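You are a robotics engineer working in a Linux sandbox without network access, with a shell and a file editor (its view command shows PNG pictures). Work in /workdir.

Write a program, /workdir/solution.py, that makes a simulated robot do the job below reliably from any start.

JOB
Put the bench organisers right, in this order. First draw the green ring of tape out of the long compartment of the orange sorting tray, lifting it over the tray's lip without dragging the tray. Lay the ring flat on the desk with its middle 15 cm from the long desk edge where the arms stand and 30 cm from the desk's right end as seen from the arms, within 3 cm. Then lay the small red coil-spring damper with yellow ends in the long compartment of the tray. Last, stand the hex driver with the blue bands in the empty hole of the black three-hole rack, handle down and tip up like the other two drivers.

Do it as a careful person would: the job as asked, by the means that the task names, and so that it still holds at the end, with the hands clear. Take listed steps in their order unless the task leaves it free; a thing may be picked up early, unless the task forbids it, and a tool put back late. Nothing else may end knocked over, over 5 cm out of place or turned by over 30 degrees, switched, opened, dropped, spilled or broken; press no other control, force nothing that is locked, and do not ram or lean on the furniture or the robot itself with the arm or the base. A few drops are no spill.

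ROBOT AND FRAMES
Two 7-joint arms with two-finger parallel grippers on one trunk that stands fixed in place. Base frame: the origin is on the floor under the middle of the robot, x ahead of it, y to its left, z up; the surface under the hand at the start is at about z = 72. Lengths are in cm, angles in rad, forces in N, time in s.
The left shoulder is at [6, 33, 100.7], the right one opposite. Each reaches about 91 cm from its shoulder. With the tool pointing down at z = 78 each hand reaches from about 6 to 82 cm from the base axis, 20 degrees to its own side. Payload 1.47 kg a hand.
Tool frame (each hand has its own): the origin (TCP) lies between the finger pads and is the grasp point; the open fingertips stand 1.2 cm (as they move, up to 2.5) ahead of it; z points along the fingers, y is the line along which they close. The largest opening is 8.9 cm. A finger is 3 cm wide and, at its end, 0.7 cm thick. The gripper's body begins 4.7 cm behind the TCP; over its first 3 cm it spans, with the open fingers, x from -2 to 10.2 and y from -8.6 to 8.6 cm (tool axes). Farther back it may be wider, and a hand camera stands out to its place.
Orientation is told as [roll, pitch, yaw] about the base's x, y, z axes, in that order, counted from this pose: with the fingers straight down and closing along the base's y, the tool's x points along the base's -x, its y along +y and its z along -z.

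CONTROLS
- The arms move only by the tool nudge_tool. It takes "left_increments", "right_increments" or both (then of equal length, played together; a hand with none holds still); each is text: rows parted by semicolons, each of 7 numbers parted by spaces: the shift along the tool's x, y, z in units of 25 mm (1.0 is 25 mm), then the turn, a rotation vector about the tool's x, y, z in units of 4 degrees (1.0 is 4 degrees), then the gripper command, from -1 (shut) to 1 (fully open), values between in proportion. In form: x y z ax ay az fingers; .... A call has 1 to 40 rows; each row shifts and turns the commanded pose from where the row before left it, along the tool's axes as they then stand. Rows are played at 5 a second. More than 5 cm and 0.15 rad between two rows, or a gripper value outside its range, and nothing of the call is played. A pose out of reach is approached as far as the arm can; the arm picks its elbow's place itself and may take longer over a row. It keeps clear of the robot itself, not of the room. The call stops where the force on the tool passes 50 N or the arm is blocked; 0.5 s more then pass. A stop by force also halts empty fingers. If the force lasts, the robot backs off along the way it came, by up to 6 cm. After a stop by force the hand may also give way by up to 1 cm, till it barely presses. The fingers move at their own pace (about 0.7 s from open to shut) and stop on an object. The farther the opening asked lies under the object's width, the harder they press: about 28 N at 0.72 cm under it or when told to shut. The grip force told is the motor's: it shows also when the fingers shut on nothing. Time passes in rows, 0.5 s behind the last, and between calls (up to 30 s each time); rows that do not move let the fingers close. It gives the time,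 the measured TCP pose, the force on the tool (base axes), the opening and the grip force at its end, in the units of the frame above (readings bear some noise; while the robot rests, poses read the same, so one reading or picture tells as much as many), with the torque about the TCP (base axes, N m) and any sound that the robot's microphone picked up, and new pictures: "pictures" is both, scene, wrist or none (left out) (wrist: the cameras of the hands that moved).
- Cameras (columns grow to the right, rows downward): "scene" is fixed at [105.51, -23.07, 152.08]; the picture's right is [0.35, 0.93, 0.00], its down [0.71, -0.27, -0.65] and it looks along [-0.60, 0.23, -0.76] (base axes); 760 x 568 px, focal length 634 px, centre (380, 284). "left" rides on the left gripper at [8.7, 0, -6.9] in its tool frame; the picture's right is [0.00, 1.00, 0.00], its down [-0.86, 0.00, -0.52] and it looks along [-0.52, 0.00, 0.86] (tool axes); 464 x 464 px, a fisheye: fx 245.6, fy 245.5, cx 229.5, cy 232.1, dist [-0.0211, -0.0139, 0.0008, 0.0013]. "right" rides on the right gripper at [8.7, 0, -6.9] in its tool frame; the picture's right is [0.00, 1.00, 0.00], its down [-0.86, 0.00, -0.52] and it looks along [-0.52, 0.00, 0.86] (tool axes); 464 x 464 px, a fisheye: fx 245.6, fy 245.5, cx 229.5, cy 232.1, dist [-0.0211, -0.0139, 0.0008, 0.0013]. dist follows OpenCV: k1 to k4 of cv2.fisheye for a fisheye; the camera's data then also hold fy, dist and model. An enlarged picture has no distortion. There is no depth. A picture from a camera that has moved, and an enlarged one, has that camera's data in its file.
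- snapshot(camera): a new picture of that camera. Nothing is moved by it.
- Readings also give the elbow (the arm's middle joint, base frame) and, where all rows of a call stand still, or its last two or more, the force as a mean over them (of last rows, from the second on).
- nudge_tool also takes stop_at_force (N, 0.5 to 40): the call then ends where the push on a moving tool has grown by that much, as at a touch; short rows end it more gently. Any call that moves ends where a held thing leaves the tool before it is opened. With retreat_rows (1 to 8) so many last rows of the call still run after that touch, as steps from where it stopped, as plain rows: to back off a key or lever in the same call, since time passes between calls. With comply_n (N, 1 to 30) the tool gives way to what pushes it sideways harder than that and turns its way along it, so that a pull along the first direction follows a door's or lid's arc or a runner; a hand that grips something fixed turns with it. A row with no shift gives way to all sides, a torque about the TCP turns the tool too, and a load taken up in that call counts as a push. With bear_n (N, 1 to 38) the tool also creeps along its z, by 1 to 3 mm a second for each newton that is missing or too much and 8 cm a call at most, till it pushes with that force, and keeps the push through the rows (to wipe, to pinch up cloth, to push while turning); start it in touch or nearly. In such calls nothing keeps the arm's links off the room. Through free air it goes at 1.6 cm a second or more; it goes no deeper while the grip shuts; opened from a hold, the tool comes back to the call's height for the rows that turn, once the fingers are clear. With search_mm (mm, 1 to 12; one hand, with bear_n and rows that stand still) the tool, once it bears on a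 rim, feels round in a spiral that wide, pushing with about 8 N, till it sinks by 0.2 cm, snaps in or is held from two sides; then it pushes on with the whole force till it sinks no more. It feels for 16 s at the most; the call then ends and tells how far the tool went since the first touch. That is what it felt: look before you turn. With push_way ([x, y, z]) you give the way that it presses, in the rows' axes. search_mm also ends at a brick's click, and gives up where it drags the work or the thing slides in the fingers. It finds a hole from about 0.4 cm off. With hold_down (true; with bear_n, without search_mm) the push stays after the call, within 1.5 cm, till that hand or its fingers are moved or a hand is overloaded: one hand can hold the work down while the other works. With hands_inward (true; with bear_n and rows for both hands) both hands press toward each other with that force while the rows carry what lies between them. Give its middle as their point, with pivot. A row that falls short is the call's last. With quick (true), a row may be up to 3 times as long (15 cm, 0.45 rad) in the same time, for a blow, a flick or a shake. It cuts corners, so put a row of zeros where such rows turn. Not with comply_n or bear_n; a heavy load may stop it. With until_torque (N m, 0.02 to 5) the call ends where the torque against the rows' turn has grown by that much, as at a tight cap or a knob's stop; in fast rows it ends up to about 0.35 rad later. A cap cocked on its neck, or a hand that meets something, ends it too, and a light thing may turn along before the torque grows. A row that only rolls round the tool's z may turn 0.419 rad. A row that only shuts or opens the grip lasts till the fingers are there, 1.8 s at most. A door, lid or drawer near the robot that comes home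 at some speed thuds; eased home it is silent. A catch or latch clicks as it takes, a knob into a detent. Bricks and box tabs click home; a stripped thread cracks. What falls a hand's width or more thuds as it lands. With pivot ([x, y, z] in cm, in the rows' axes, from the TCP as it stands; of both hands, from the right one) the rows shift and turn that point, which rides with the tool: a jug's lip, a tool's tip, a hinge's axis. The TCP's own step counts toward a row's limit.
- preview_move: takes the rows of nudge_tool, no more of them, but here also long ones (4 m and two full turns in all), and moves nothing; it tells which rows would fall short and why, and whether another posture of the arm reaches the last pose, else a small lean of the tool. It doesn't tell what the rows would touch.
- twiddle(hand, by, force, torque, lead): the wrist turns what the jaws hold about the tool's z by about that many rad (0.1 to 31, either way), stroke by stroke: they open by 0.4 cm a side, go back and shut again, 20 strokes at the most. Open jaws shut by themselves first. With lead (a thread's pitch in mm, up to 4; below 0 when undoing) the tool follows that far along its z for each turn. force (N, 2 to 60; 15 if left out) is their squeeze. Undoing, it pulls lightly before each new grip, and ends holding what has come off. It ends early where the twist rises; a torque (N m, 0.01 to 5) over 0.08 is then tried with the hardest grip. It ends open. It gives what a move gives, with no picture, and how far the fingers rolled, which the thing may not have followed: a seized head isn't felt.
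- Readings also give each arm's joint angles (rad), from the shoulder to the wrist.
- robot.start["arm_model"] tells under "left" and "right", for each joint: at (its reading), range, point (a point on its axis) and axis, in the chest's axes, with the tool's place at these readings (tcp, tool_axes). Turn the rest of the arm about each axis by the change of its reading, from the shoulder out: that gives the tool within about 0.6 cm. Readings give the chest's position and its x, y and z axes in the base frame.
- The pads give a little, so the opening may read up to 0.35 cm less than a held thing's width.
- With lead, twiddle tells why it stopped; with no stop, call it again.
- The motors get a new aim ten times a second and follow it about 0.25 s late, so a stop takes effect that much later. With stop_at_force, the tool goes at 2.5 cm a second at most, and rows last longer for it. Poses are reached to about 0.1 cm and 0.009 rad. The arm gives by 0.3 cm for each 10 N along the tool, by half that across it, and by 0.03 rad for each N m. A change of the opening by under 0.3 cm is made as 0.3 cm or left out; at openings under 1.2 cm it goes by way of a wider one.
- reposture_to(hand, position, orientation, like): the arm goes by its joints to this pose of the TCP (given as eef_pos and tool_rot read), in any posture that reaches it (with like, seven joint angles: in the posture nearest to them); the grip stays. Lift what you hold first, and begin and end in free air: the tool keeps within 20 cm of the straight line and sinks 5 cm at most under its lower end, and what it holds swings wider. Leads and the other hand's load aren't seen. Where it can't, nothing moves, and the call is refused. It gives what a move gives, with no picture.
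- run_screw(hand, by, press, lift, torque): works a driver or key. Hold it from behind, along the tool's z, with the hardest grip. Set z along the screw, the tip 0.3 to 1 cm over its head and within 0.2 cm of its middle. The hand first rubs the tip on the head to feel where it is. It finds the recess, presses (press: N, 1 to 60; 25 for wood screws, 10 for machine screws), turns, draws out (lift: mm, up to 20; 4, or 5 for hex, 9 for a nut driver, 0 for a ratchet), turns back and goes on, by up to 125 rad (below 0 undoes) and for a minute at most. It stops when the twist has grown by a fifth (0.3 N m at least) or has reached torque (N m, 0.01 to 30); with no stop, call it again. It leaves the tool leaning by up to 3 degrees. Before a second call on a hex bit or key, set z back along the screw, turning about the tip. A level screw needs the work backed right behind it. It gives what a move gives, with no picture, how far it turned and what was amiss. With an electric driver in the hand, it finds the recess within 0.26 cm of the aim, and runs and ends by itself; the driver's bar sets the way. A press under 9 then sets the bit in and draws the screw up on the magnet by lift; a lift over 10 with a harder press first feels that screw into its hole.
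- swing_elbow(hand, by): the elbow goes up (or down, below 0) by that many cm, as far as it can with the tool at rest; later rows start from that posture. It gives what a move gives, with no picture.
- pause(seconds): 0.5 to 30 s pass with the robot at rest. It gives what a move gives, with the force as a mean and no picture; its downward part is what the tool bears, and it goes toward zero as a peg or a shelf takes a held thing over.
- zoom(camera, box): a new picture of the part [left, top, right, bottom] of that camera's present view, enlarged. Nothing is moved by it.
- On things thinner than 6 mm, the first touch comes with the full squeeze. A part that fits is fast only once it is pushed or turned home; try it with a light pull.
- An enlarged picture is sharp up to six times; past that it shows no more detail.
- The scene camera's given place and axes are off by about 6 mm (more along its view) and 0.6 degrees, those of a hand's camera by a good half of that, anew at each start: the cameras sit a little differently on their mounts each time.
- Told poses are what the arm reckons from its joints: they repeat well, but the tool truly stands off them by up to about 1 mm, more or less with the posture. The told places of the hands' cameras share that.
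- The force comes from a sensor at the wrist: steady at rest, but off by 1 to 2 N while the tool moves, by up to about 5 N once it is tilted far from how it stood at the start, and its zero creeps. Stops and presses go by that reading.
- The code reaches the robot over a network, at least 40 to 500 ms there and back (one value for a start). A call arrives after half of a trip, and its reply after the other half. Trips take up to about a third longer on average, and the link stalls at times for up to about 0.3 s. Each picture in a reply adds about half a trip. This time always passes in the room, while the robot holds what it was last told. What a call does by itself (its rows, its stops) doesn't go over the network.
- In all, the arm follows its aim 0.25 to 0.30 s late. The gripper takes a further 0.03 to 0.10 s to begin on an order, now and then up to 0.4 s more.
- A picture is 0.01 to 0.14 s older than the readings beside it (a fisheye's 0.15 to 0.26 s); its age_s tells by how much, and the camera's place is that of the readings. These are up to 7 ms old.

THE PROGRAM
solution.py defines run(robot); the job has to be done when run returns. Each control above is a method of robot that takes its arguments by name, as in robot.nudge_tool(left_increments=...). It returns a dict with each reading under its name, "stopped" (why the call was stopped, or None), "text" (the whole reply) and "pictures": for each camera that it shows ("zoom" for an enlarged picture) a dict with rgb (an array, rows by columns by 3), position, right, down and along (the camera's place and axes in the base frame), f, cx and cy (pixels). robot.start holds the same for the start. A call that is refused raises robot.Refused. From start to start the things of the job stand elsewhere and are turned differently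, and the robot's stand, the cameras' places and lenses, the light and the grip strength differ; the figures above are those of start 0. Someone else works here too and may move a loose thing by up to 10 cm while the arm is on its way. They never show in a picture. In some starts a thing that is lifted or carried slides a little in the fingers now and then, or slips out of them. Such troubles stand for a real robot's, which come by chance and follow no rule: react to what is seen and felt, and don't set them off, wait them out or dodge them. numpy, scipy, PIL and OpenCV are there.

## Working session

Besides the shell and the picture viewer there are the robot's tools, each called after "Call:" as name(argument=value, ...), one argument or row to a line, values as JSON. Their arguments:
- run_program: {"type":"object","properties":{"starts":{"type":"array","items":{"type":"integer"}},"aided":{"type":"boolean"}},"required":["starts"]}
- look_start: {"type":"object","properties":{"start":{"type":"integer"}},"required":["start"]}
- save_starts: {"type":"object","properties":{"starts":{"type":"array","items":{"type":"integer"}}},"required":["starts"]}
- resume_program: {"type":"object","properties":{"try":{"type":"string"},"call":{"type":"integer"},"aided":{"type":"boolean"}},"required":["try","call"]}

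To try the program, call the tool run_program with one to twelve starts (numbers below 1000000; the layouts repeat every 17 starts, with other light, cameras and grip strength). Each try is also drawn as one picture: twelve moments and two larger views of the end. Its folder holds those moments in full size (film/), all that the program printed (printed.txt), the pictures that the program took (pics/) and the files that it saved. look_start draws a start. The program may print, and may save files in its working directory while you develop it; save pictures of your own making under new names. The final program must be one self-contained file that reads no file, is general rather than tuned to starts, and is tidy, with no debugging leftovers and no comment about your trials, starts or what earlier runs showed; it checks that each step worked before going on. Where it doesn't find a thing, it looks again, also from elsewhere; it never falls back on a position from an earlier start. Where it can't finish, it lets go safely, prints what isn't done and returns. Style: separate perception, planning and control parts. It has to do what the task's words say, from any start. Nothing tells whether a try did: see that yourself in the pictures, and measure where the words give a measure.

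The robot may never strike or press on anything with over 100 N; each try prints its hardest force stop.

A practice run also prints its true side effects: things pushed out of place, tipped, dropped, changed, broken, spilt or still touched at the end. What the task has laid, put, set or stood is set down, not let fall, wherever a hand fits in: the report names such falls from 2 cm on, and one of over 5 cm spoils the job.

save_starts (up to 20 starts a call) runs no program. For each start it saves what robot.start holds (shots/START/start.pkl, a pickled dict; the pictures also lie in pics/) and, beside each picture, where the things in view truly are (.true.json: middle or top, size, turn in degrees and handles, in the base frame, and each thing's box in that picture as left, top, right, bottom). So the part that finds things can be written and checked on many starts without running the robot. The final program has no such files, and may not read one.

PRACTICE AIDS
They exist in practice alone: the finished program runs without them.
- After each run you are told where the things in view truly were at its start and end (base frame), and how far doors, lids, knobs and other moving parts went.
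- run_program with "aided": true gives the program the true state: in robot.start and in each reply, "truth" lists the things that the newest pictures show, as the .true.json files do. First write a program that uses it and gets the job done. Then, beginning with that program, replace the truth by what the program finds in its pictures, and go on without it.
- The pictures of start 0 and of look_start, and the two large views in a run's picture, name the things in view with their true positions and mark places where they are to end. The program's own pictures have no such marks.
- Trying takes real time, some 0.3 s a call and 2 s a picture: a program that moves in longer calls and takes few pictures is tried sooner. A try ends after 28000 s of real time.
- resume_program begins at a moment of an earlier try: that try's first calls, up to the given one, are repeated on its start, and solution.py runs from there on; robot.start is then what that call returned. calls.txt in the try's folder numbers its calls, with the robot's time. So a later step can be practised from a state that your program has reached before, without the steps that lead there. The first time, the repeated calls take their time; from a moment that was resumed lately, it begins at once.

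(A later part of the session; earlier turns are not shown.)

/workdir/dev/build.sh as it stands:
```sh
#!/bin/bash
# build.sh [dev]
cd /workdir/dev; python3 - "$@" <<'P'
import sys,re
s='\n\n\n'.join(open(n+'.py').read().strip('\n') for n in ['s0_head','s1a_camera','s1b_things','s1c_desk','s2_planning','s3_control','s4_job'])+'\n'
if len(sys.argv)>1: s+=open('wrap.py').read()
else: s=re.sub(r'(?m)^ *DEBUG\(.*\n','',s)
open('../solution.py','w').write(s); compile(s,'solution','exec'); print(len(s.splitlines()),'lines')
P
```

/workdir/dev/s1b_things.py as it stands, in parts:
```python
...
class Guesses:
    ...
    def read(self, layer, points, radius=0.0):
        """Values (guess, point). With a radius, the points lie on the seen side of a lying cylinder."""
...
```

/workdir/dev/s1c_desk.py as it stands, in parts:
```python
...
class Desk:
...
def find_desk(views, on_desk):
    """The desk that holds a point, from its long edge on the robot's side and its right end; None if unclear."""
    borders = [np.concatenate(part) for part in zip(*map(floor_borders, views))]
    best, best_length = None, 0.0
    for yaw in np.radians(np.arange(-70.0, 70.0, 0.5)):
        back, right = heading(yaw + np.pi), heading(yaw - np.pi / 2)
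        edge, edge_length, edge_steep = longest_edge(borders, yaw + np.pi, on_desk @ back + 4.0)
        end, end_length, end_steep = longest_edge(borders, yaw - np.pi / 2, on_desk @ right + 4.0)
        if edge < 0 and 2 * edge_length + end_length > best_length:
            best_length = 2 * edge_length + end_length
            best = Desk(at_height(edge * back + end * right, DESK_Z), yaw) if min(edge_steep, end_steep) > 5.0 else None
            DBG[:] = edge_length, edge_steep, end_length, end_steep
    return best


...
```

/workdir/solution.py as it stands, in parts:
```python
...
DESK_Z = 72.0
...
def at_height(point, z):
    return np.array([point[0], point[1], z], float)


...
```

```bash
cd /workdir && python3 - <<'E'
import re
p='dev/s1c_desk.py'
s=open(p).read()
s=s.replace("            DBG[:] = edge_length, edge_steep, end_length, end_steep\n","")
s=s.replace("""            best = Desk(at_height(edge * back + end * right, DESK_Z), yaw) if min(edge_steep, end_steep) > 5.0 else None
""","""            sure = min(edge_steep, end_steep) > 4.5
            best = Desk(at_height(edge * back + end * right, DESK_Z), yaw) if sure else None
""")
open(p,'w').write(s)
E
dev/build.sh; awk 'length>120{print FILENAME": "FNR": "length}' solution.py; grep -n -i -E "debug|truth|open\(|DBG|pickle|start [0-9]|trial" solution.py; cat dev/s1b_things.py
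```

```text
1464 lines
GRID = 0.25              # spacing of the level grids on which pictures are searched
COLOURS = {"red": (355, 24, 0.45), "orange": (28, 22, 0.45), "yellow": (60, 22, 0.45),     # hue, spread, saturation
           "green": (130, 58, 0.3), "blue": (212, 32, 0.45)}


def ramp(value, low, high):
    return np.clip((value - low) / (high - low), 0.0, 1.0)


class View:
    """A picture as layers: one for each colour (0 to 1), "copper" for a bright orange, and "dark" and "warm" (logs)."""

    def __init__(self, picture):
        self.camera = Camera.of(picture)
        rgb = cv2.GaussianBlur(picture["rgb"].astype(np.float32), (0, 0), 0.7)
        top = rgb.max(axis=2)
        greyish = rgb[(top - rgb.min(axis=2) < 0.3 * top) & (top > 20) & (top < 220)]
        if len(greyish) > 1000:
            rgb /= np.median(greyish / greyish.mean(axis=1, keepdims=True), axis=0)
        hue, saturation, value = cv2.split(cv2.cvtColor(rgb, cv2.COLOR_RGB2HSV))
        saturation = saturation * value / (value + 15)
        self.layers = {name: ramp(saturation, 0.08, full) * ramp(np.abs(wrap(hue - middle, 360)), spread, spread / 2)
                       for name, (middle, spread, full) in COLOURS.items()}
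        self.layers["dark"] = np.log(263 / (rgb.mean(axis=2) + 8))
        self.layers["warm"] = np.log((rgb[..., 0] + 20) / (rgb[..., 2] + 20))
        self.layers["copper"] = np.minimum(rgb[..., 0] - rgb[..., 1], 2 * (rgb[..., 1] - rgb[..., 2])) / 60

    def sample(self, layer, points):
        """The layer's values at points (rows, columns, 3)."""
        pixels = self.camera.project(points).astype(np.float32)
        border = cv2.BORDER_REPLICATE if layer == "dark" else cv2.BORDER_CONSTANT
        return np.concatenate([cv2.remap(self.layers[layer], part, None, cv2.INTER_LINEAR, borderMode=border)
                               for part in np.split(pixels, range(30000, len(pixels), 30000))])

    def spots(self, layer, area, size, count):
        """The points of a level grid where a spot of about this size stands out in the layer, the clearest first."""
        plan, blur = self.sample(layer, area), 0.3 * size / GRID
        relief = cv2.GaussianBlur(plan, (0, 0), blur) - cv2.GaussianBlur(plan, (0, 0), 2.5 * blur)
        peak = (relief > 0.01) & (relief >= cv2.dilate(relief, np.ones((7, 7))))
        return area[peak][np.argsort(-relief[peak])[:count]]


def lattice(xs, ys, z=0.0):
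    """Points (len(xs), len(ys), 3) on a level grid."""
    return np.stack(np.meshgrid(np.array(xs, float), np.array(ys, float), [z], indexing="ij"), axis=-1)[:, :, 0]


# ======================================================================================
# Perception: finding the things
# ======================================================================================

@dataclass(frozen=True, eq=False)
class Sighting:
    pos: np.ndarray
    yaw: float
    score: float


class Guesses:
    """Many guesses (x, y, yaw) at a thing's place, for reading a view at the thing's own points."""

    def __init__(self, view, places, z):
        self.view = view
        self.origin = np.c_[places[:, :2], np.full(len(places), z)][:, None]
        self.ahead = np.c_[np.cos(places[:, 2]), np.sin(places[:, 2]), np.zeros(len(places))][:, None]
        self.left = np.cross(UP, self.ahead)

    def read(self, layer, points, radius=0.0):
        """Values (guess, point). With a radius, the points lie on the seen side of a lying cylinder."""
        along, across, up = np.reshape(points, (-1, 3)).T[..., None]
        world = self.origin + along * self.ahead + across * self.left + up * UP
        if radius:
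            toward = self.view.camera.position - self.origin
            toward -= self.ahead * np.sum(toward * self.ahead, axis=-1, keepdims=True)
            world += radius * toward / np.linalg.norm(toward, axis=-1, keepdims=True)
        return self.view.sample(layer, world)

    def mean(self, layer, points, radius=0.0):
        return self.read(layer, points, radius).mean(axis=1)


def all_of(*cues):
    """High only where every cue is."""
    return np.prod(np.clip(cues, 1e-4, None), axis=0) ** (1 / len(cues))


def circle(radius, count=20):
    return radius * np.array([heading(angle) for angle in np.arange(count) * 2 * np.pi / count])


def sides(length, width, count):
    """Points (4, count, 3) along the sides of a rectangle, short of its corners."""
    run = np.linspace(-0.38, 0.38, count)
    return np.array([lattice([sign * length / 2], run * width)[0] for sign in (1, -1)]
                    + [lattice(run * length, [sign * width / 2])[:, 0] for sign in (1, -1)])


def match_tape(at):
    """A green ring round a core that is not green."""
    ring = at.read("green", circle(TAPE_CORE_RADIUS + 0.15)) + at.read("green", circle(TAPE_RADIUS - 0.3))
    quarters = (ring / 2 - at.read("green", circle(TAPE_CORE_RADIUS - 0.15))).reshape(len(ring), 4, -1).mean(axis=2)
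    return all_of(*quarters.T) - at.mean("green", circle(1.0, 6))


def match_tray(at):
    """Orange up to the outline of a box, and not beyond it."""
    def orange(margin):
        rim = sides(TRAY_LENGTH + 2 * margin, TRAY_WIDTH + 2 * margin, 6)
        return np.minimum(at.read("orange", rim), at.read("orange", rim - TRAY_HEIGHT * UP))
    step = (orange(-0.2) + orange(-0.8) - orange(0.2) - orange(0.8)) / 2
    return np.clip(step.reshape(len(step), 4, -1).mean(axis=2), 0.0, None).mean(axis=1)


def match_damper(at):
    """Two yellow ends with a red coil between them."""
    across = [-0.45, 0.0, 0.45]
    ends = [at.mean("yellow", lattice([sign * DAMPER_END], across), 0.4)
            - at.mean("yellow", lattice([sign * DAMPER_END], [-1.0, 1.0]), 0.4)
            - at.mean("yellow", lattice([sign * (DAMPER_END - 1.1), sign * (DAMPER_END + 1.1)], [0.0]), 0.4)
            for sign in (1, -1)]
    coil = np.linspace(-1.6, 1.6, 12)
    red = at.mean("red", lattice(coil, across), 0.4) - at.mean("red", lattice(coil[::2], [-1.1, 1.1]), 0.4)
    return all_of(*ends, 2 * red)


def match_driver(at):
    """Blue bands at both ends of a handle, and a thin copper shaft ahead of it."""
    bands = [at.mean("blue", lattice(np.add(middle, [-spread, 0, spread]), [-0.5, 0.0, 0.5]), 0.6)
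             - at.mean("blue", lattice([middle], [-1.2, 1.2]), 0.6)
             - at.mean("blue", lattice([middle - 1.4, middle + 1.4], [0.0]), 0.6) / 2
             for middle, spread in ((DRIVER_TOP_BAND, 0.15), (DRIVER_END_BANDS, 0.45))]
    shaft = [at.mean("orange", lattice(run, [-0.06, 0.06])) - at.mean("orange", lattice(run, [-0.5, 0.5]))
             for run in np.linspace(DRIVER_SHAFT + 0.3, DRIVER_LENGTH / 2 - 0.3, 8).reshape(2, -1)]
    return all_of(*bands, *shaft)


def match_square(at):
    """A dark square, the size of a hole of the rack, in an even and lighter frame."""
    step = sum(sign * at.read("dark", sides(HOLE_SIZE + margin, HOLE_SIZE + margin, 6))
               for sign, margin in ((-1, 0.2), (-1, 0.6), (1, -0.2), (1, -0.6))) / 2
    contrast = all_of(*step.reshape(len(step), 4, -1).mean(axis=2).T)
    unevenness = at.read("dark", sides(HOLE_SIZE + 0.9, HOLE_SIZE + 0.9, 4)).std(axis=1)
    return contrast / (contrast + 0.2 + 2 * unevenness)


def match_standing(at, colour, place):
    """The copper shaft of a driver that stands in the rack; with a colour, also its top band."""
    def ridge(layer, up, inner, outer):
        middle = np.array([place, 0.0, up])
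        return at.read(layer, middle + circle(inner, 6)).max(axis=1) - at.mean(layer, middle + circle(outer, 6))
    shaft = np.mean([ridge("orange", STANDING_BAND + up, 0.15, 0.8) for up in (3.5, 5.0, 6.5)], axis=0)
    return all_of(shaft, ridge(colour, STANDING_BAND, 0.7, 1.9)) if colour else shaft


def match_neighbours(at):
    """Two drivers, one of them red-banded, that stand in line with a hole."""
    return np.max([all_of(match_standing(at, "red", red * HOLE_PITCH), match_standing(at, None, other * HOLE_PITCH))
                   for red, other in ((1, 2), (2, 1), (1, -1))], axis=0)


def match_empty_hole(at):
    return all_of(match_square(at), match_neighbours(at))


def match_stood_driver(at):
    return match_standing(at, "blue", 0.0)


@dataclass(frozen=True)
class Kind:
    """How a thing is recognised."""
    name: str
    match: object       # scores guesses at its place
    z: float            # height of its origin
    radius: float       # of a ball that holds it
    layer: str          # the layer in which it shows as spots
    spot_size: float
    spots: tuple        # where they lie along its axis
    turns: int          # directions to try
    period: float       # the turn after which it looks the same
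    sure: float         # the score that a close view of it reaches


ROUND = 1e-9            # the period of a thing that looks the same at any turn
TAPE = Kind("green tape ring", match_tape, DESK_Z + TRAY_FLOOR / 2 + TAPE_HEIGHT, 6.0,
            "green", 1.0, (2.55,), 36, ROUND, 0.35)
TRAY = Kind("orange tray", match_tray, DESK_Z + TRAY_HEIGHT, 13.0,
            "orange", 1.0, (0.0, 3.5, 7.0), 36, np.pi, 0.48)
DAMPER = Kind("red damper", match_damper, DESK_Z + DAMPER_RADIUS, 6.0,
              "yellow", 1.0, (DAMPER_END,), 36, np.pi, 0.45)
DRIVER = Kind("blue-banded driver", match_driver, DESK_Z + DRIVER_RADIUS, 12.0,
              "blue", 1.0, (DRIVER_TOP_BAND, DRIVER_END_BANDS), 120, 2 * np.pi, 0.38)
HOLE = Kind("rack's empty hole", match_empty_hole, DESK_Z + RACK_HEIGHT, 12.0,
            "dark", HOLE_SIZE, (0.0,), 120, 2 * np.pi, 0.55)


def climb(score, start, steps, rounds):
    """The best point near the start, by grids of five steps a side that shrink round the best so far."""
    offsets = np.stack(np.meshgrid(*[np.arange(-2, 3)] * len(start)), axis=-1).reshape(-1, len(start))
    offsets = offsets[np.argsort(np.abs(offsets).sum(axis=1))] * steps
    for k in range(rounds):
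        points = start + offsets * 0.6 ** k
        scores = score(points)
        start = points[np.argmax(scores)]
    return start, float(scores.max())


def fit(view, match, pos, yaw, turn):
    """The best match within about a centimetre of a place; turn is the first step in yaw."""
    best, score = climb(lambda places: match(Guesses(view, places, pos[2])),
                        np.array([pos[0], pos[1], yaw]), np.array([0.25, 0.25, turn]), 7)
    return Sighting(at_height(best, pos[2]), best[2], score)


def find(view, kind, near, reach):
    """Places within reach of a point where the view shows something like the thing, the likeliest first."""
    span = np.arange(-reach - kind.radius, reach + kind.radius, GRID)
    spots = view.spots(kind.layer, lattice(near[0] + span, near[1] + span, kind.z), kind.spot_size, 120)
    places = np.array([(*(spot - along * heading(yaw))[:2], yaw) for spot in spots for along in kind.spots
                       for yaw in np.arange(kind.turns) * 2 * np.pi / kind.turns]).reshape(-1, 3)
    places = places[np.linalg.norm(places[:, :2] - near[:2], axis=1) < reach]
    if len(places):
        places = places[np.argsort(-kind.match(Guesses(view, places, kind.z)))]
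    sightings = []
    while len(places) and len(sightings) < 6:
        sightings.append(fit(view, kind.match, at_height(places[0], kind.z), places[0, 2], 3.0 / kind.turns))
        places = places[np.linalg.norm(places[:, :2] - places[0, :2], axis=1) > 1.5]
    return sorted(sightings, key=lambda seen: -seen.score)


def find_close(view, kind, near, reach, rises):
    """The likeliest sighting in a close view, whose scale tells roughly by which of the rises the thing lies higher."""
    eye, heights = view.camera.position, kind.z + np.array(rises)
    clues = [seen for z in heights for seen in find(view, replace(kind, z=z), near, reach)[:1]]
    sightings = [fit(view, kind.match, eye + (clue.pos - eye) * (z - eye[2]) / (clue.pos[2] - eye[2]), clue.yaw, 0.02)
                 for z in heights for clue in clues]
    return max(sightings, key=lambda seen: seen.score / (1.05 if is_raised(seen, kind) else 1.0), default=None)


def is_raised(seen, kind):
    return seen.pos[2] > kind.z + 0.5


def recognise(view, kind, near, reach):
    """The thing, where the view surely shows it within reach of a point; else None."""
    return next((seen for seen in find(view, kind, near, reach) if seen.score >= kind.sure), None)
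```

```bash
cd /workdir && sed -n '/^class View/,$p' dev/s1a_camera.py; cat dev/s2_planning.py
```

```text
# ======================================================================================
# Planning: arm postures
# ======================================================================================

TRAVEL_Z = 97.0          # height of the TCP for moves across the desk
CLUTTER_Z = 91.0         # nothing on the desk is taller
MAST = np.outer(np.arange(72.0, 150.0, 6.0), UP)[None]     # the pole between the shoulders
HAND_POINTS = np.array([[0, 0, -2], [0, 5.5, -6], [0, -5.5, -6], [8, 0, -8], [-3.5, 0, -10], [0, 0, -16], [0, 0, -24]])
BEAM = 120               # postures kept at each step of a search


def _turns(axes, angles):
    """Rotation matrices about unit axes (n, 3) by angles (n,)."""
    return Rotation.from_rotvec(axes * angles[:, None]).as_matrix()


def _beads(start, end, count):
    return start[:, None] + (end - start)[:, None] * np.linspace(0, 1, count)[None, :, None]


def least_gap(a, b):
    """Least distance between two sets of points, for each posture."""
    return np.linalg.norm(a[:, :, None] - b[:, None], axis=-1).min(axis=(1, 2))


class Kinematics:
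    """One arm's model. Every method works on many postures (n, 7) at once."""

    def __init__(self, model, chest_position, chest_axes):
        chest = np.array(chest_axes, float).T
        self.zero = np.array(model["at"], float)
        self.low, self.high = np.array(model["range"], float).T
        self.points = np.array(model["point"]) @ chest.T + chest_position
        self.axes = np.array(model["axis"]) @ chest.T
        self.axes /= np.linalg.norm(self.axes, axis=1, keepdims=True)
        self.tcp = chest @ model["tcp"] + chest_position
        self.tool = chest @ np.array(model["tool_axes"], float).T
        self.shoulder = self.points[0]
        self.base = (self.shoulder - np.outer([-6, 0, 6, 12, 18, 24], UP))[None]      # what never moves
        self.shunned = []       # postures in which the arm got stuck

    def forward(self, q):
        """The TCP, the tool's axes, and each joint's point and axis."""
        turn, shift = np.tile(np.eye(3), (len(q), 1, 1)), np.zeros((len(q), 3))
        points, axes = [], []
        for k in range(7):
            points.append(turn @ self.points[k] + shift)
            axes.append(turn @ self.axes[k])
            joint = _turns(axes[k], q[:, k] - self.zero[k])
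            turn = joint @ turn
            shift = np.einsum("nij,nj->ni", joint, shift - points[k]) + points[k]
        return turn @ self.tcp + shift, turn @ self.tool, np.stack(points, 1), np.stack(axes, 1)

    @staticmethod
    def _jacobian(tcp, points, axes):
        return np.concatenate([np.cross(axes, tcp[:, None] - points) / 100, axes], 2).transpose(0, 2, 1)

    def close_in(self, q, pose, rounds):
        """Least joint motion toward the pose, which is how the arm follows its rows."""
        goal_axes = pose.axes
        for _ in range(rounds):
            tcp, tool, points, axes = self.forward(q)
            error = np.c_[(pose.pos - tcp) / 100,
                          Rotation.from_matrix(goal_axes @ tool.transpose(0, 2, 1)).as_rotvec()]
            jac = self._jacobian(tcp, points, axes)
            gram = jac @ jac.transpose(0, 2, 1) + 1e-5 * np.eye(6)
            step = np.einsum("nij,ni->nj", jac, np.linalg.solve(gram, error[..., None])[..., 0])
            q = q + step / np.maximum(1.0, np.abs(step).max(axis=1, keepdims=True) / 0.5)
        return q, np.linalg.norm(error, axis=1)

    def postures(self, pose, count=400):
        """A spread of postures that put the tool at the pose."""
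        seeds = np.random.default_rng(0).uniform(self.low, self.high, (count, 7))
        q, error = self.close_in(seeds, pose, 25)
        q = wrap(q)
        return q[(error < 1e-3) & np.all((q > self.low) & (q < self.high), axis=1)]

    def _body(self, tcp, tool, points, axes):
        """Points on the shoulder with its column and the upper arm, on the forearm, and on the wrist and hand."""
        column = points[:, :1] - np.outer([6, 12, 18, 24], UP)
        shoulder = _beads(points[:, 0] - 4 * axes[:, 1], points[:, 0] + 7 * axes[:, 1], 2)
        inner = np.concatenate([column, shoulder, _beads(points[:, 0], points[:, 2], 6)], 1)
        hand = tcp[:, None] + np.einsum("nij,kj->nki", tool, HAND_POINTS)
        wrist = _beads(points[:, 4], points[:, 4] - 6 * axes[:, 5], 2)
        return inner, _beads(points[:, 3], points[:, 4], 6), np.concatenate([wrist, hand], 1)

    def outline(self, joints):
        return np.concatenate(self._body(*self.forward(joints[None])), 1)

    def strain(self, q, other):
        """How awkward each posture is: 0 is easy, and from 1 on it is not to be used."""
        tcp, tool, points, axes = self.forward(q)
        inner, forearm, outer = self._body(tcp, tool, points, axes)
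        moving = np.concatenate([forearm, outer], 1)
        room = np.minimum(q - self.low, self.high - q)
        ease = np.linalg.svd(self._jacobian(tcp, points, axes), compute_uv=False)[:, -1]
        margins = [(np.delete(room, 3, axis=1).min(axis=1), 0.1, 0.7),      # value, least, easy
                   (room[:, 3], 0.1, 0.35),
                   (ease, 0.025, 0.08),
                   (points[:, 3, 2] - DESK_Z, 24.0, 36.0),
                   (points[:, 4, 2] - DESK_Z, 8.0, 14.0),
                   (least_gap(outer, inner), 13.5, 19.0),
                   (least_gap(moving, MAST), 11.0, 16.0),
                   (least_gap(moving, other), 16.0, 24.0)]
        return np.max([np.clip((easy - value) / (easy - least), 0, None) for value, least, easy in margins], axis=0)

    def risk(self, q):
        """How many of the shunned postures each posture lies near."""
        return sum(np.abs(q - bad).max(axis=1) < 1.0 for bad in self.shunned)

    def elbow_swung(self, q, pose, amount):
        """The postures after the joints have moved by this much with the tool at rest."""
        tcp, _, points, axes = self.forward(q)
        idle = np.linalg.svd(self._jacobian(tcp, points, axes))[2][:, -1]
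        return self.close_in(q + amount * idle, pose, 3)

    def swing_cost(self, start, ends, other):
        """What straight moves of the joints cost: infinite unless they keep high and clear of the robot."""
        count = 16
        tcp, *links = self.forward(_beads(np.tile(start, (len(ends), 1)), ends, count).reshape(-1, 7))
        inner, forearm, outer = self._body(tcp, *links)
        moving = np.concatenate([forearm, outer], 1)
        margins = np.array([moving[..., 2].min(axis=1) - CLUTTER_Z - 6.0, least_gap(outer, inner) - 13.0,
                            least_gap(moving, other) - 16.0, least_gap(moving, MAST) - 12.0])
        least = np.minimum(margins[:, :1] - 0.5, 0.0)       # an arm that starts too near may still leave
        clear = np.all(margins > least, axis=0).reshape(-1, count).all(axis=1)
        way = np.linalg.norm(np.diff(tcp.reshape(-1, count, 3), axis=1), axis=2)
        detour = way.sum(axis=1) - np.linalg.norm(tcp[count - 1] - tcp[0])
        return np.where(clear, 0.05 * np.linalg.norm(ends - start, axis=1) + 0.005 * detour, np.inf)


@dataclass(eq=False)
class Plan:
    """Steps of (pose, posture): with a posture the arm goes by its joints, without one by rows."""
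    steps: list
    cost: float

    def up_to(self, goal):
        return self.steps[:1 + next(k for k, (pose, _) in enumerate(self.steps) if pose is goal)]


def plan_route(model, joints, other, start, legs, swing_first):
    """Beam search for easy postures along a route; None if there are none.

    Each leg is (pose, free). On a free leg the arm may swing its elbow; on the others it only follows rows.
    With swing_first the arm first goes to the start by its joints, else it is there already.
    """
    q, cost, trail = joints[None], np.zeros(1), []
    if swing_first:
        q = model.postures(start)
        if not len(q):
            return None
        strain = model.strain(q, other)
        cost = np.where(strain < 1, model.swing_cost(joints, q, other) + strain ** 3 + model.risk(q), np.inf)
        q, cost = q[cost < np.inf], cost[cost < np.inf]
        if not len(q):
            return None
        trail.append((start, q, np.zeros(len(q), int), np.ones(len(q), bool)))
    allowed = max(1.0, model.strain(q, other).min() + 0.05)
    for goal, free in legs:
        for pose in start.steps_to(goal, 5.0, 0.25):
            moved, error = model.close_in(q, pose, 4)
            options = [(moved, error)]
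            if free:
                options += [model.elbow_swung(moved, pose, amount) for amount in (-0.35, 0.35)]
            parent = np.tile(np.arange(len(q)), len(options))
            by_joints = np.arange(len(parent)) >= len(q)
            moved, error = (np.concatenate(part) for part in zip(*options))
            strain = model.strain(moved, other)
            whirl = np.abs(moved - q[parent]).max(axis=1)
            total = cost[parent] + 0.3 * strain ** 3 + 0.1 * whirl ** 2 + 0.04 * by_joints + model.risk(moved)
            order = np.argsort(total)
            order = order[((strain < allowed) & (error < 2e-3) & (whirl < 0.8))[order]]
            if not len(order):
                return None
            unlike = np.unique(np.round(moved[order] / 0.2), axis=0, return_index=True)[1]
            keep = order[np.sort(unlike)[:BEAM]]
            q, cost = moved[keep], total[keep]
            trail.append((pose, q, parent[keep], by_joints[keep]))
        start = goal
    steps, k = [], int(np.argmin(cost))
    for pose, postures, parent, by_joints in reversed(trail):
        steps.append((pose, postures[k] if by_joints[k] else None))
        k = parent[k]
    return Plan(steps[::-1], float(cost.min()))


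def high_above(model, pose):
    """The pose at travel height, shifted where that would be too near the shoulder or too far from it."""
    way = pose.pos - model.shoulder
    reach = float(np.clip(np.hypot(way[0], way[1]), 33.0, 62.0))
    return replace(pose, pos=at_height(model.shoulder + reach * heading(bearing(way)), TRAVEL_Z))


# ======================================================================================
# Planning: grips and routes
# ======================================================================================

CARRY_Z = 78.2           # of the TCP: what hangs in the fingers clears the tray's lip
CLEAR_Z = 84.0           # of the TCP: the hand is clear of what it worked on, and sees round it
DRIVER_GRIP_AT = -1.2    # from the driver's middle toward its tip
BACK_OUT = 5.5           # from the driver, once it stands


@dataclass(frozen=True)
class Grip:
    """Openings of the fingers for a thing: to come down over it, to squeeze it, as it is held, to let it go."""
    approach: float
    squeeze: float
    width: float
    release: float


GRIPS = {TAPE: Grip(8.0, 5.0, 2 * TAPE_RADIUS, 8.0),
         DAMPER: Grip(3.6, 0.0, 2 * DAMPER_RADIUS, 2.4),
         DRIVER: Grip(3.8, 0.0, 2 * DRIVER_RADIUS, 2.2)}


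class Route:
    """A way to grasp a thing and take it somewhere."""

    def __init__(self, grasp, onward, penalty=0.0):
        self.grasp, self.penalty = grasp, penalty
        self.hover, self.last = grasp.at(CLEAR_Z), onward[-1][0]
        self.legs = [(self.hover, True), (grasp, False), (grasp.at(CARRY_Z), False), *onward]


def re_aimed(pose, before, after):
    """The pose, carried along with a thing from one place to another."""
    turn = after.yaw - before.yaw
    return replace(pose, pos=after.pos + Rotation.from_rotvec(turn * UP).apply(pose.pos - before.pos),
                   yaw=pose.yaw + turn)


def laying_legs(grasp, end):
    """Half of the way without turning, to get into the open; then on, down, and up again."""
    halfway = grasp.moved((end.pos - grasp.pos) / 2)
    return [(halfway.at(CARRY_Z), True), (end.at(CARRY_Z), True), (end, False), (end.at(CLEAR_Z), False)]


def laying_route(grasp, thing, place, penalty=0.0):
    return Route(grasp, laying_legs(grasp, re_aimed(grasp, thing, place)), penalty)


def bay_of(tray):
    """The middle of the floor of the tray's long compartment."""
    return at_height(tray.pos + BAY_OFFSET * heading(tray.yaw), DESK_Z + TRAY_FLOOR)


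def in_bay(point, tray):
    way = point - bay_of(tray)
    return abs(way @ heading(tray.yaw)) < BAY_WIDTH / 2 and abs(way @ heading(tray.yaw + np.pi / 2)) < BAY_LENGTH / 2


def tape_place(tape, goal):
    return replace(tape, pos=at_height(goal, TAPE.z - TRAY_FLOOR))


def tape_routes(tape, tray, goal):
    """The fingers close along the compartment, or else along the tray's nearest side, where they have room."""
    away = bearing(tape.pos - tray.pos)
    yaw = tray.yaw if in_bay(tape.pos, tray) else away + wrap(tray.yaw - away, np.pi / 2)
    pos = tape.pos + (finger_reach(GRIPS[TAPE].width) - TAPE_HEIGHT + 0.55) * UP
    return [laying_route(Pose(pos, yaw + flip), tape, tape_place(tape, goal)) for flip in (0.0, np.pi)]


def pinch(pose, grip):
    """The pose at a rod's axis, drawn back along its fingers until their tips just clear what the rod lies on."""
    x, y, z = pose.axes[2]
    lowest = FINGER_HALF_WIDTH * abs(x) + (grip.approach / 2 + 0.4) * abs(y) - finger_reach(grip.width) * z
    return pose.moved(pose.axes[:, 2] * (lowest + 0.1 - grip.width / 2) / z)


def rod_grasps(point, yaw, grip, shoulder):
    """(grasp, penalty) at a point of a lying rod, with the hand upright or leaning.

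    A lean along the rod keeps a fair grip. One across it, away from the shoulder, leaves less of the rod in the pads.
    """
    outward = bearing(point - shoulder)
    return [(pinch(Pose(point, way, pitch, -np.copysign(across, np.sin(outward - way))), grip), penalty)
            for along, across, penalty in ((0.0, 0.0, 0.0), (0.25, 0.0, 0.6), (0.35, 0.08, 1.3), (0.4, 0.17, 2.4))
            for way in (yaw, yaw + np.pi) for pitch in sorted({along, -along})]


def damper_place(damper, tray):
    """Along the middle of the compartment, whichever way round is nearer."""
    return replace(damper, pos=bay_of(tray) + DAMPER_RADIUS * UP,
                   yaw=damper.yaw + wrap(tray.yaw + np.pi / 2 - damper.yaw, np.pi))


def damper_routes(damper, tray, shoulder):
    return [laying_route(grasp, damper, damper_place(damper, tray), penalty)
            for grasp, penalty in rod_grasps(damper.pos, damper.yaw, GRIPS[DAMPER], shoulder)]


def crowding(grasp, hole):
    """A penalty for a hand that comes near the row of tall things in which the rack stands."""
    row = hole.pos + np.outer(np.arange(-12.0, 8.0), heading(hole.yaw))
    hand = grasp.pos + HAND_POINTS @ grasp.axes.T
    return max(0.0, 6.5 - least_gap(hand[None, :, :2], row[None, :, :2])[0])


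def handy_place(driver, first_seen, shoulder):
    """The free spot where the driver was first seen, shifted along its own line if that is close to the shoulder."""
    outward = np.sign((first_seen.pos - shoulder) @ heading(first_seen.yaw)) * heading(first_seen.yaw)
    shift = np.clip(31.0 - flat_distance(first_seen.pos, shoulder), 0.0, 5.0) * outward
    return replace(driver, pos=first_seen.pos + shift, yaw=driver.yaw + wrap(first_seen.yaw - driver.yaw))


def relaying_routes(driver, place, hole, shoulder):
    """Ways to take the driver by its handle and lay it elsewhere."""
    handle = driver.pos - 3.0 * heading(driver.yaw)
    return [laying_route(grasp, driver, place, penalty + crowding(grasp, hole))
            for grasp, penalty in rod_grasps(handle, driver.yaw, GRIPS[DRIVER], shoulder)]


def driver_seat(grasp, driver):
    """Where a driver that lies on the desk sits in the fingers."""
    middle = grasp.axes.T @ (driver.pos - grasp.pos)
    return np.array([middle[0], middle[2], grasp.pitch])


def driver_end(seat, hole, yaw):
    """The pose that holds the driver upright on the hole's floor."""
    upright = Pose(at_height(hole.pos, DESK_Z + RACK_FLOOR + DRIVER_LENGTH / 2), yaw, np.pi / 2 + seat[2])
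    return upright.moved(-upright.axes @ [seat[0], 0.0, seat[1]])


def standing_legs(end):
    """To a pose in front of the rack, over the hole, down into it, and back out."""
    over = end.moved((RACK_HEIGHT + 1.2) * UP)
    return [(over.moved(5.5 * heading(end.yaw)), True), (over, True), (end, False),
            (end.moved(-BACK_OUT * end.axes[:, 2]), False)]


def standing_routes(driver, hole, shoulder):
    """The hand leans toward the tip as it grasps, so that it stays clear of the desk once the driver is upright.

    It comes to the rack from the side that faces the shoulder, turning either way round. It comes a little askew,
    from the side away from the neighbouring driver, which the thick part of a finger would otherwise rub.
    """
    grasp = pinch(Pose(driver.pos + DRIVER_GRIP_AT * heading(driver.yaw), driver.yaw + np.pi, -0.26), GRIPS[DRIVER])
    facing = bearing(shoulder - hole.pos)
    facing += wrap(hole.yaw + np.pi / 2 - facing, np.pi)
    routes = []
    for skew in np.sign(wrap(facing - hole.yaw)) * np.array([0.05, 0.28]):
        turn = wrap(facing + skew - grasp.yaw)
        for yaw in (grasp.yaw + turn, grasp.yaw + turn - np.copysign(2 * np.pi, turn)):
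            end = driver_end(driver_seat(grasp, driver), hole, yaw)
            routes.append(Route(grasp, standing_legs(end), 0.6 * abs(skew) + crowding(grasp, hole)))
    return routes
```

```bash
cd /workdir && cat dev/s3_control.py
```

```text
# ======================================================================================
# Control
# ======================================================================================

class Setback(Exception):
    """A step did not go as planned; it may be tried again."""


class Station:
    """The robot, its newest readings and its two arms."""

    def __init__(self, robot):
        self.robot = robot
        self.readings = dict(robot.start)
        self.arms = {side: Arm(self, side) for side in ("left", "right")}

    def call(self, control, **arguments):
        try:
            reply = getattr(self.robot, control)(**arguments)
        except self.robot.Refused as refusal:
            raise Setback(f"{control} was refused: {refusal}") from refusal
        self.readings.update(reply)
        return reply

    def arm_near(self, point):
        return min(self.arms.values(), key=lambda arm: flat_distance(arm.model.shoulder, point))

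    def rank(self, routes_for):
        """(cost, arm, route) of the routes that an arm could follow with the other out of its way, cheapest first."""
        for arm in self.arms.values():
            arm.rise()
        options = [(arm, route) for arm in self.arms.values() for route in routes_for(arm.model.shoulder)]
        ranked = []
        for arm, route in sorted(options, key=lambda option: option[1].penalty):
            if ranked and route.penalty > ranked[0][0]:
                break
            plan = plan_route(arm.model, arm.joints, arm.other.model.base, high_above(arm.model, route.grasp),
                              route.legs, True)
            if plan:
                ranked = sorted([*ranked, (plan.cost + route.penalty, arm, route)], key=lambda entry: entry[0])
        return ranked


class Arm:
    def __init__(self, station, side):
        start = station.robot.start
        self.station, self.side = station, side
        self.model = Kinematics(start["arm_model"][side], np.array(start["chest position"]), start["chest axes"])
        self.aimed_yaw = 0.0
        self.aimed_opening = FULL_OPENING
        camera = Camera.of(start["pictures"][side])
        self.mount = replace(camera, position=(camera.position - self.pose.pos) @ self.axes,
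                             axes=self.axes.T @ camera.axes)

    # ---- readings

    def _read(self, name):
        return np.array(self.station.readings[f"{self.side}_{name}"], float)

    @property
    def other(self):
        return self.station.arms["left" if self.side == "right" else "right"]

    @property
    def joints(self):
        return self._read("joint angles")

    @property
    def opening(self):
        return float(self._read("width"))

    @property
    def axes(self):
        return Rotation.from_euler("xyz", self._read("tool_rot")).as_matrix() @ FINGERS_DOWN

    @property
    def pose(self):
        axes = self.axes
        yaw = self.aimed_yaw + wrap(bearing(axes[:, 1]) - np.pi / 2 - self.aimed_yaw)
        return Pose(self._read("eef_pos"), yaw, np.arctan2(axes[2, 0], -axes[2, 2]), np.arcsin(axes[2, 1]))

    @property
    def camera(self):
        return replace(self.mount, position=self.pose.pos + self.axes @ self.mount.position,
                       axes=self.axes @ self.mount.axes)

    @property
    def outline(self):
        return self.model.outline(self.joints)

    def holds(self, grip):
        return self.aimed_opening <= grip.squeeze and abs(self.opening - grip.width) < 0.5

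    # ---- moves

    def _send(self, rows, **options):
        """Play rows of (shift, turn) in the tool's axes; returns why the arm was stopped, or None."""
        fingers = 2 * self.aimed_opening / FULL_OPENING - 1
        text = ";".join(" ".join(f"{value:.5f}" for value in (*(shift / 2.5), *(np.degrees(turn) / 4), fingers))
                        for shift, turn in rows)
        return self.station.call("nudge_tool", **{f"{self.side}_increments": text}, **options)["stopped"]

    def _play(self, steps, **options):
        pos, axes, rows = self.pose.pos, self.axes, []
        for step in steps:
            rows.append((axes.T @ (step.pos - pos), Rotation.from_matrix(axes.T @ step.axes).as_rotvec()))
            pos, axes = step.pos, step.axes
        for first in range(0, len(rows), 40):
            self.aimed_yaw = steps[first:first + 40][-1].yaw
            stopped = self._send(rows[first:first + 40], **options)
            if stopped:
                return stopped
        return None

    def _check_arrival(self, goal, stopped):
        off = Rotation.from_matrix(self.axes.T @ goal.axes).magnitude()
        if stopped or np.linalg.norm(self.pose.pos - goal.pos) > 0.5 or off > 0.05:
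            if not stopped or "blocked" in stopped:
                self.model.shunned.append(self.joints)
            raise Setback(stopped.split(";")[0] if stopped else f"the {self.side} arm fell short of its goal")

    def move(self, *poses, pace=3.0):
        """Go along straight lines through the poses, pace cm to a row."""
        steps = steps_along(self.pose, poses, pace, min(0.13, 0.06 * pace))
        self._check_arrival(poses[-1], self._play(steps))

    def feel(self, goal, force=3.5, pace=0.2):
        """Go slowly toward the goal until something is touched; tells whether it was."""
        stopped = self._play(self.pose.steps_to(goal, pace, 0.03), stop_at_force=force)
        if stopped and "force" in stopped:
            return True
        self._check_arrival(goal, stopped)
        return False

    def swing(self, goal, posture):
        """Go by the joints to a posture, in stretches short enough to keep to the planned way."""
        start = self.joints
        count = int(np.ceil(np.abs(posture - start).max() / 1.0))
        for k in range(1, count + 1):
            joints = start + (posture - start) * k / count
            tcp, tool = (part[0] for part in self.model.forward(joints[None])[:2])
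            if k == count:
                tcp, tool = goal.pos, goal.axes
            angles = Rotation.from_matrix(tool @ FINGERS_DOWN).as_euler("xyz")
            try:
                stopped = self.station.call("reposture_to", hand=self.side, position=tcp.tolist(),
                                            orientation=angles.tolist(), like=joints.tolist())["stopped"]
            except Setback:
                self.model.shunned.append(posture)
                raise
            if stopped:
                break
        self.aimed_yaw = goal.yaw
        self._check_arrival(goal, stopped)

    def run(self, steps, pace=3.0):
        """Play the steps of a plan."""
        waiting = []
        for pose, posture in steps:
            if posture is None:
                waiting.append(pose)
                continue
            if waiting:
                self.move(*waiting, pace=pace)
                waiting = []
            self.swing(pose, posture)
        if waiting:
            self.move(*waiting, pace=pace)

    def set_fingers(self, opening):
        self.aimed_opening = opening
        self._send([(np.zeros(3), np.zeros(3))])

    def shift(self, way, pace=2.0):
        """Move by a vector from wherever the tool is, without turning it; returns why it was stopped."""
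        count = int(np.clip(np.ceil(np.linalg.norm(way) / pace), 1, 40))
        return self._send([(self.axes.T @ way / count, np.zeros(3))] * count)

    def plan(self, legs, start=None):
        """A plan for the legs: from where the arm is, or with a swing to the start first."""
        return plan_route(self.model, self.joints, self.other.outline, start or self.pose, legs, start is not None)

    def carry(self, legs, count=1):
        """Follow the first of the legs, in a posture that suits the rest as well."""
        plan = self.plan(legs)
        if plan is None:
            raise Setback(f"the {self.side} arm has no posture for the way ahead")
        self.run(plan.up_to(legs[count - 1][0]), pace=2.0)

    def rise(self):
        """Go straight up from the work, then on to travel height."""
        if self.pose.pos[2] < CLEAR_Z - 0.5:
            self.shift((CLEAR_Z - self.pose.pos[2]) * UP)
        if self.pose.pos[2] < TRAVEL_Z - 0.5:
            self.shift(high_above(self.model, self.pose).pos - self.pose.pos)
        if self.pose.pos[2] < TRAVEL_Z - 3.0:
            raise Setback(f"the {self.side} arm could not rise")

    def travel(self, pose, make_way=True):
        """Go to a pose high over the desk; the other arm makes way if need be."""
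        if np.linalg.norm(self.pose.pos - pose.pos) < 1.0 and np.abs(wrap(self.pose.angles - pose.angles)).max() < 0.05:
            return
        self.rise()
        plan = self.plan([], pose)
        if make_way and (plan is None or least_gap(self.other.outline, pose.pos[None, None]) < 28.0):
            self.other.park()
            plan = self.plan([], pose)
        if plan is None:
            raise Setback(f"the {self.side} arm has no free way")
        self.run(plan.steps)

    def park(self):
        side = np.sign(self.model.shoulder[1])
        self.travel(Pose(self.model.shoulder + [26.0, 22.0 * side, 3.0], 0.8 * side), make_way=False)

    # ---- its camera

    def snapshot(self):
        return View(self.station.call("snapshot", camera=self.side)["pictures"][self.side])

    def look(self, point, radius):
        """An enlarged view of a ball, or the whole view if the ball lies outside it."""
        box = self.camera.box_around(point, radius)
        if box is None:
            return self.snapshot()
        return View(self.station.call("zoom", camera=self.side, box=box)["pictures"]["zoom"])

    def views_of_driver(self, seat):
        """Views of the held driver's shaft and of its handle, in the tool's frame."""
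        handle = np.array([seat[0], 0.0, seat[1]]) - 3.6 * np.array([np.cos(seat[2]), 0.0, np.sin(seat[2])])
        views = [self.snapshot(), self.look(self.pose.pos + self.axes @ handle, 4.5)]
        for view in views:
            view.camera = replace(view.camera, position=self.mount.position, axes=self.mount.axes)
        return views
```

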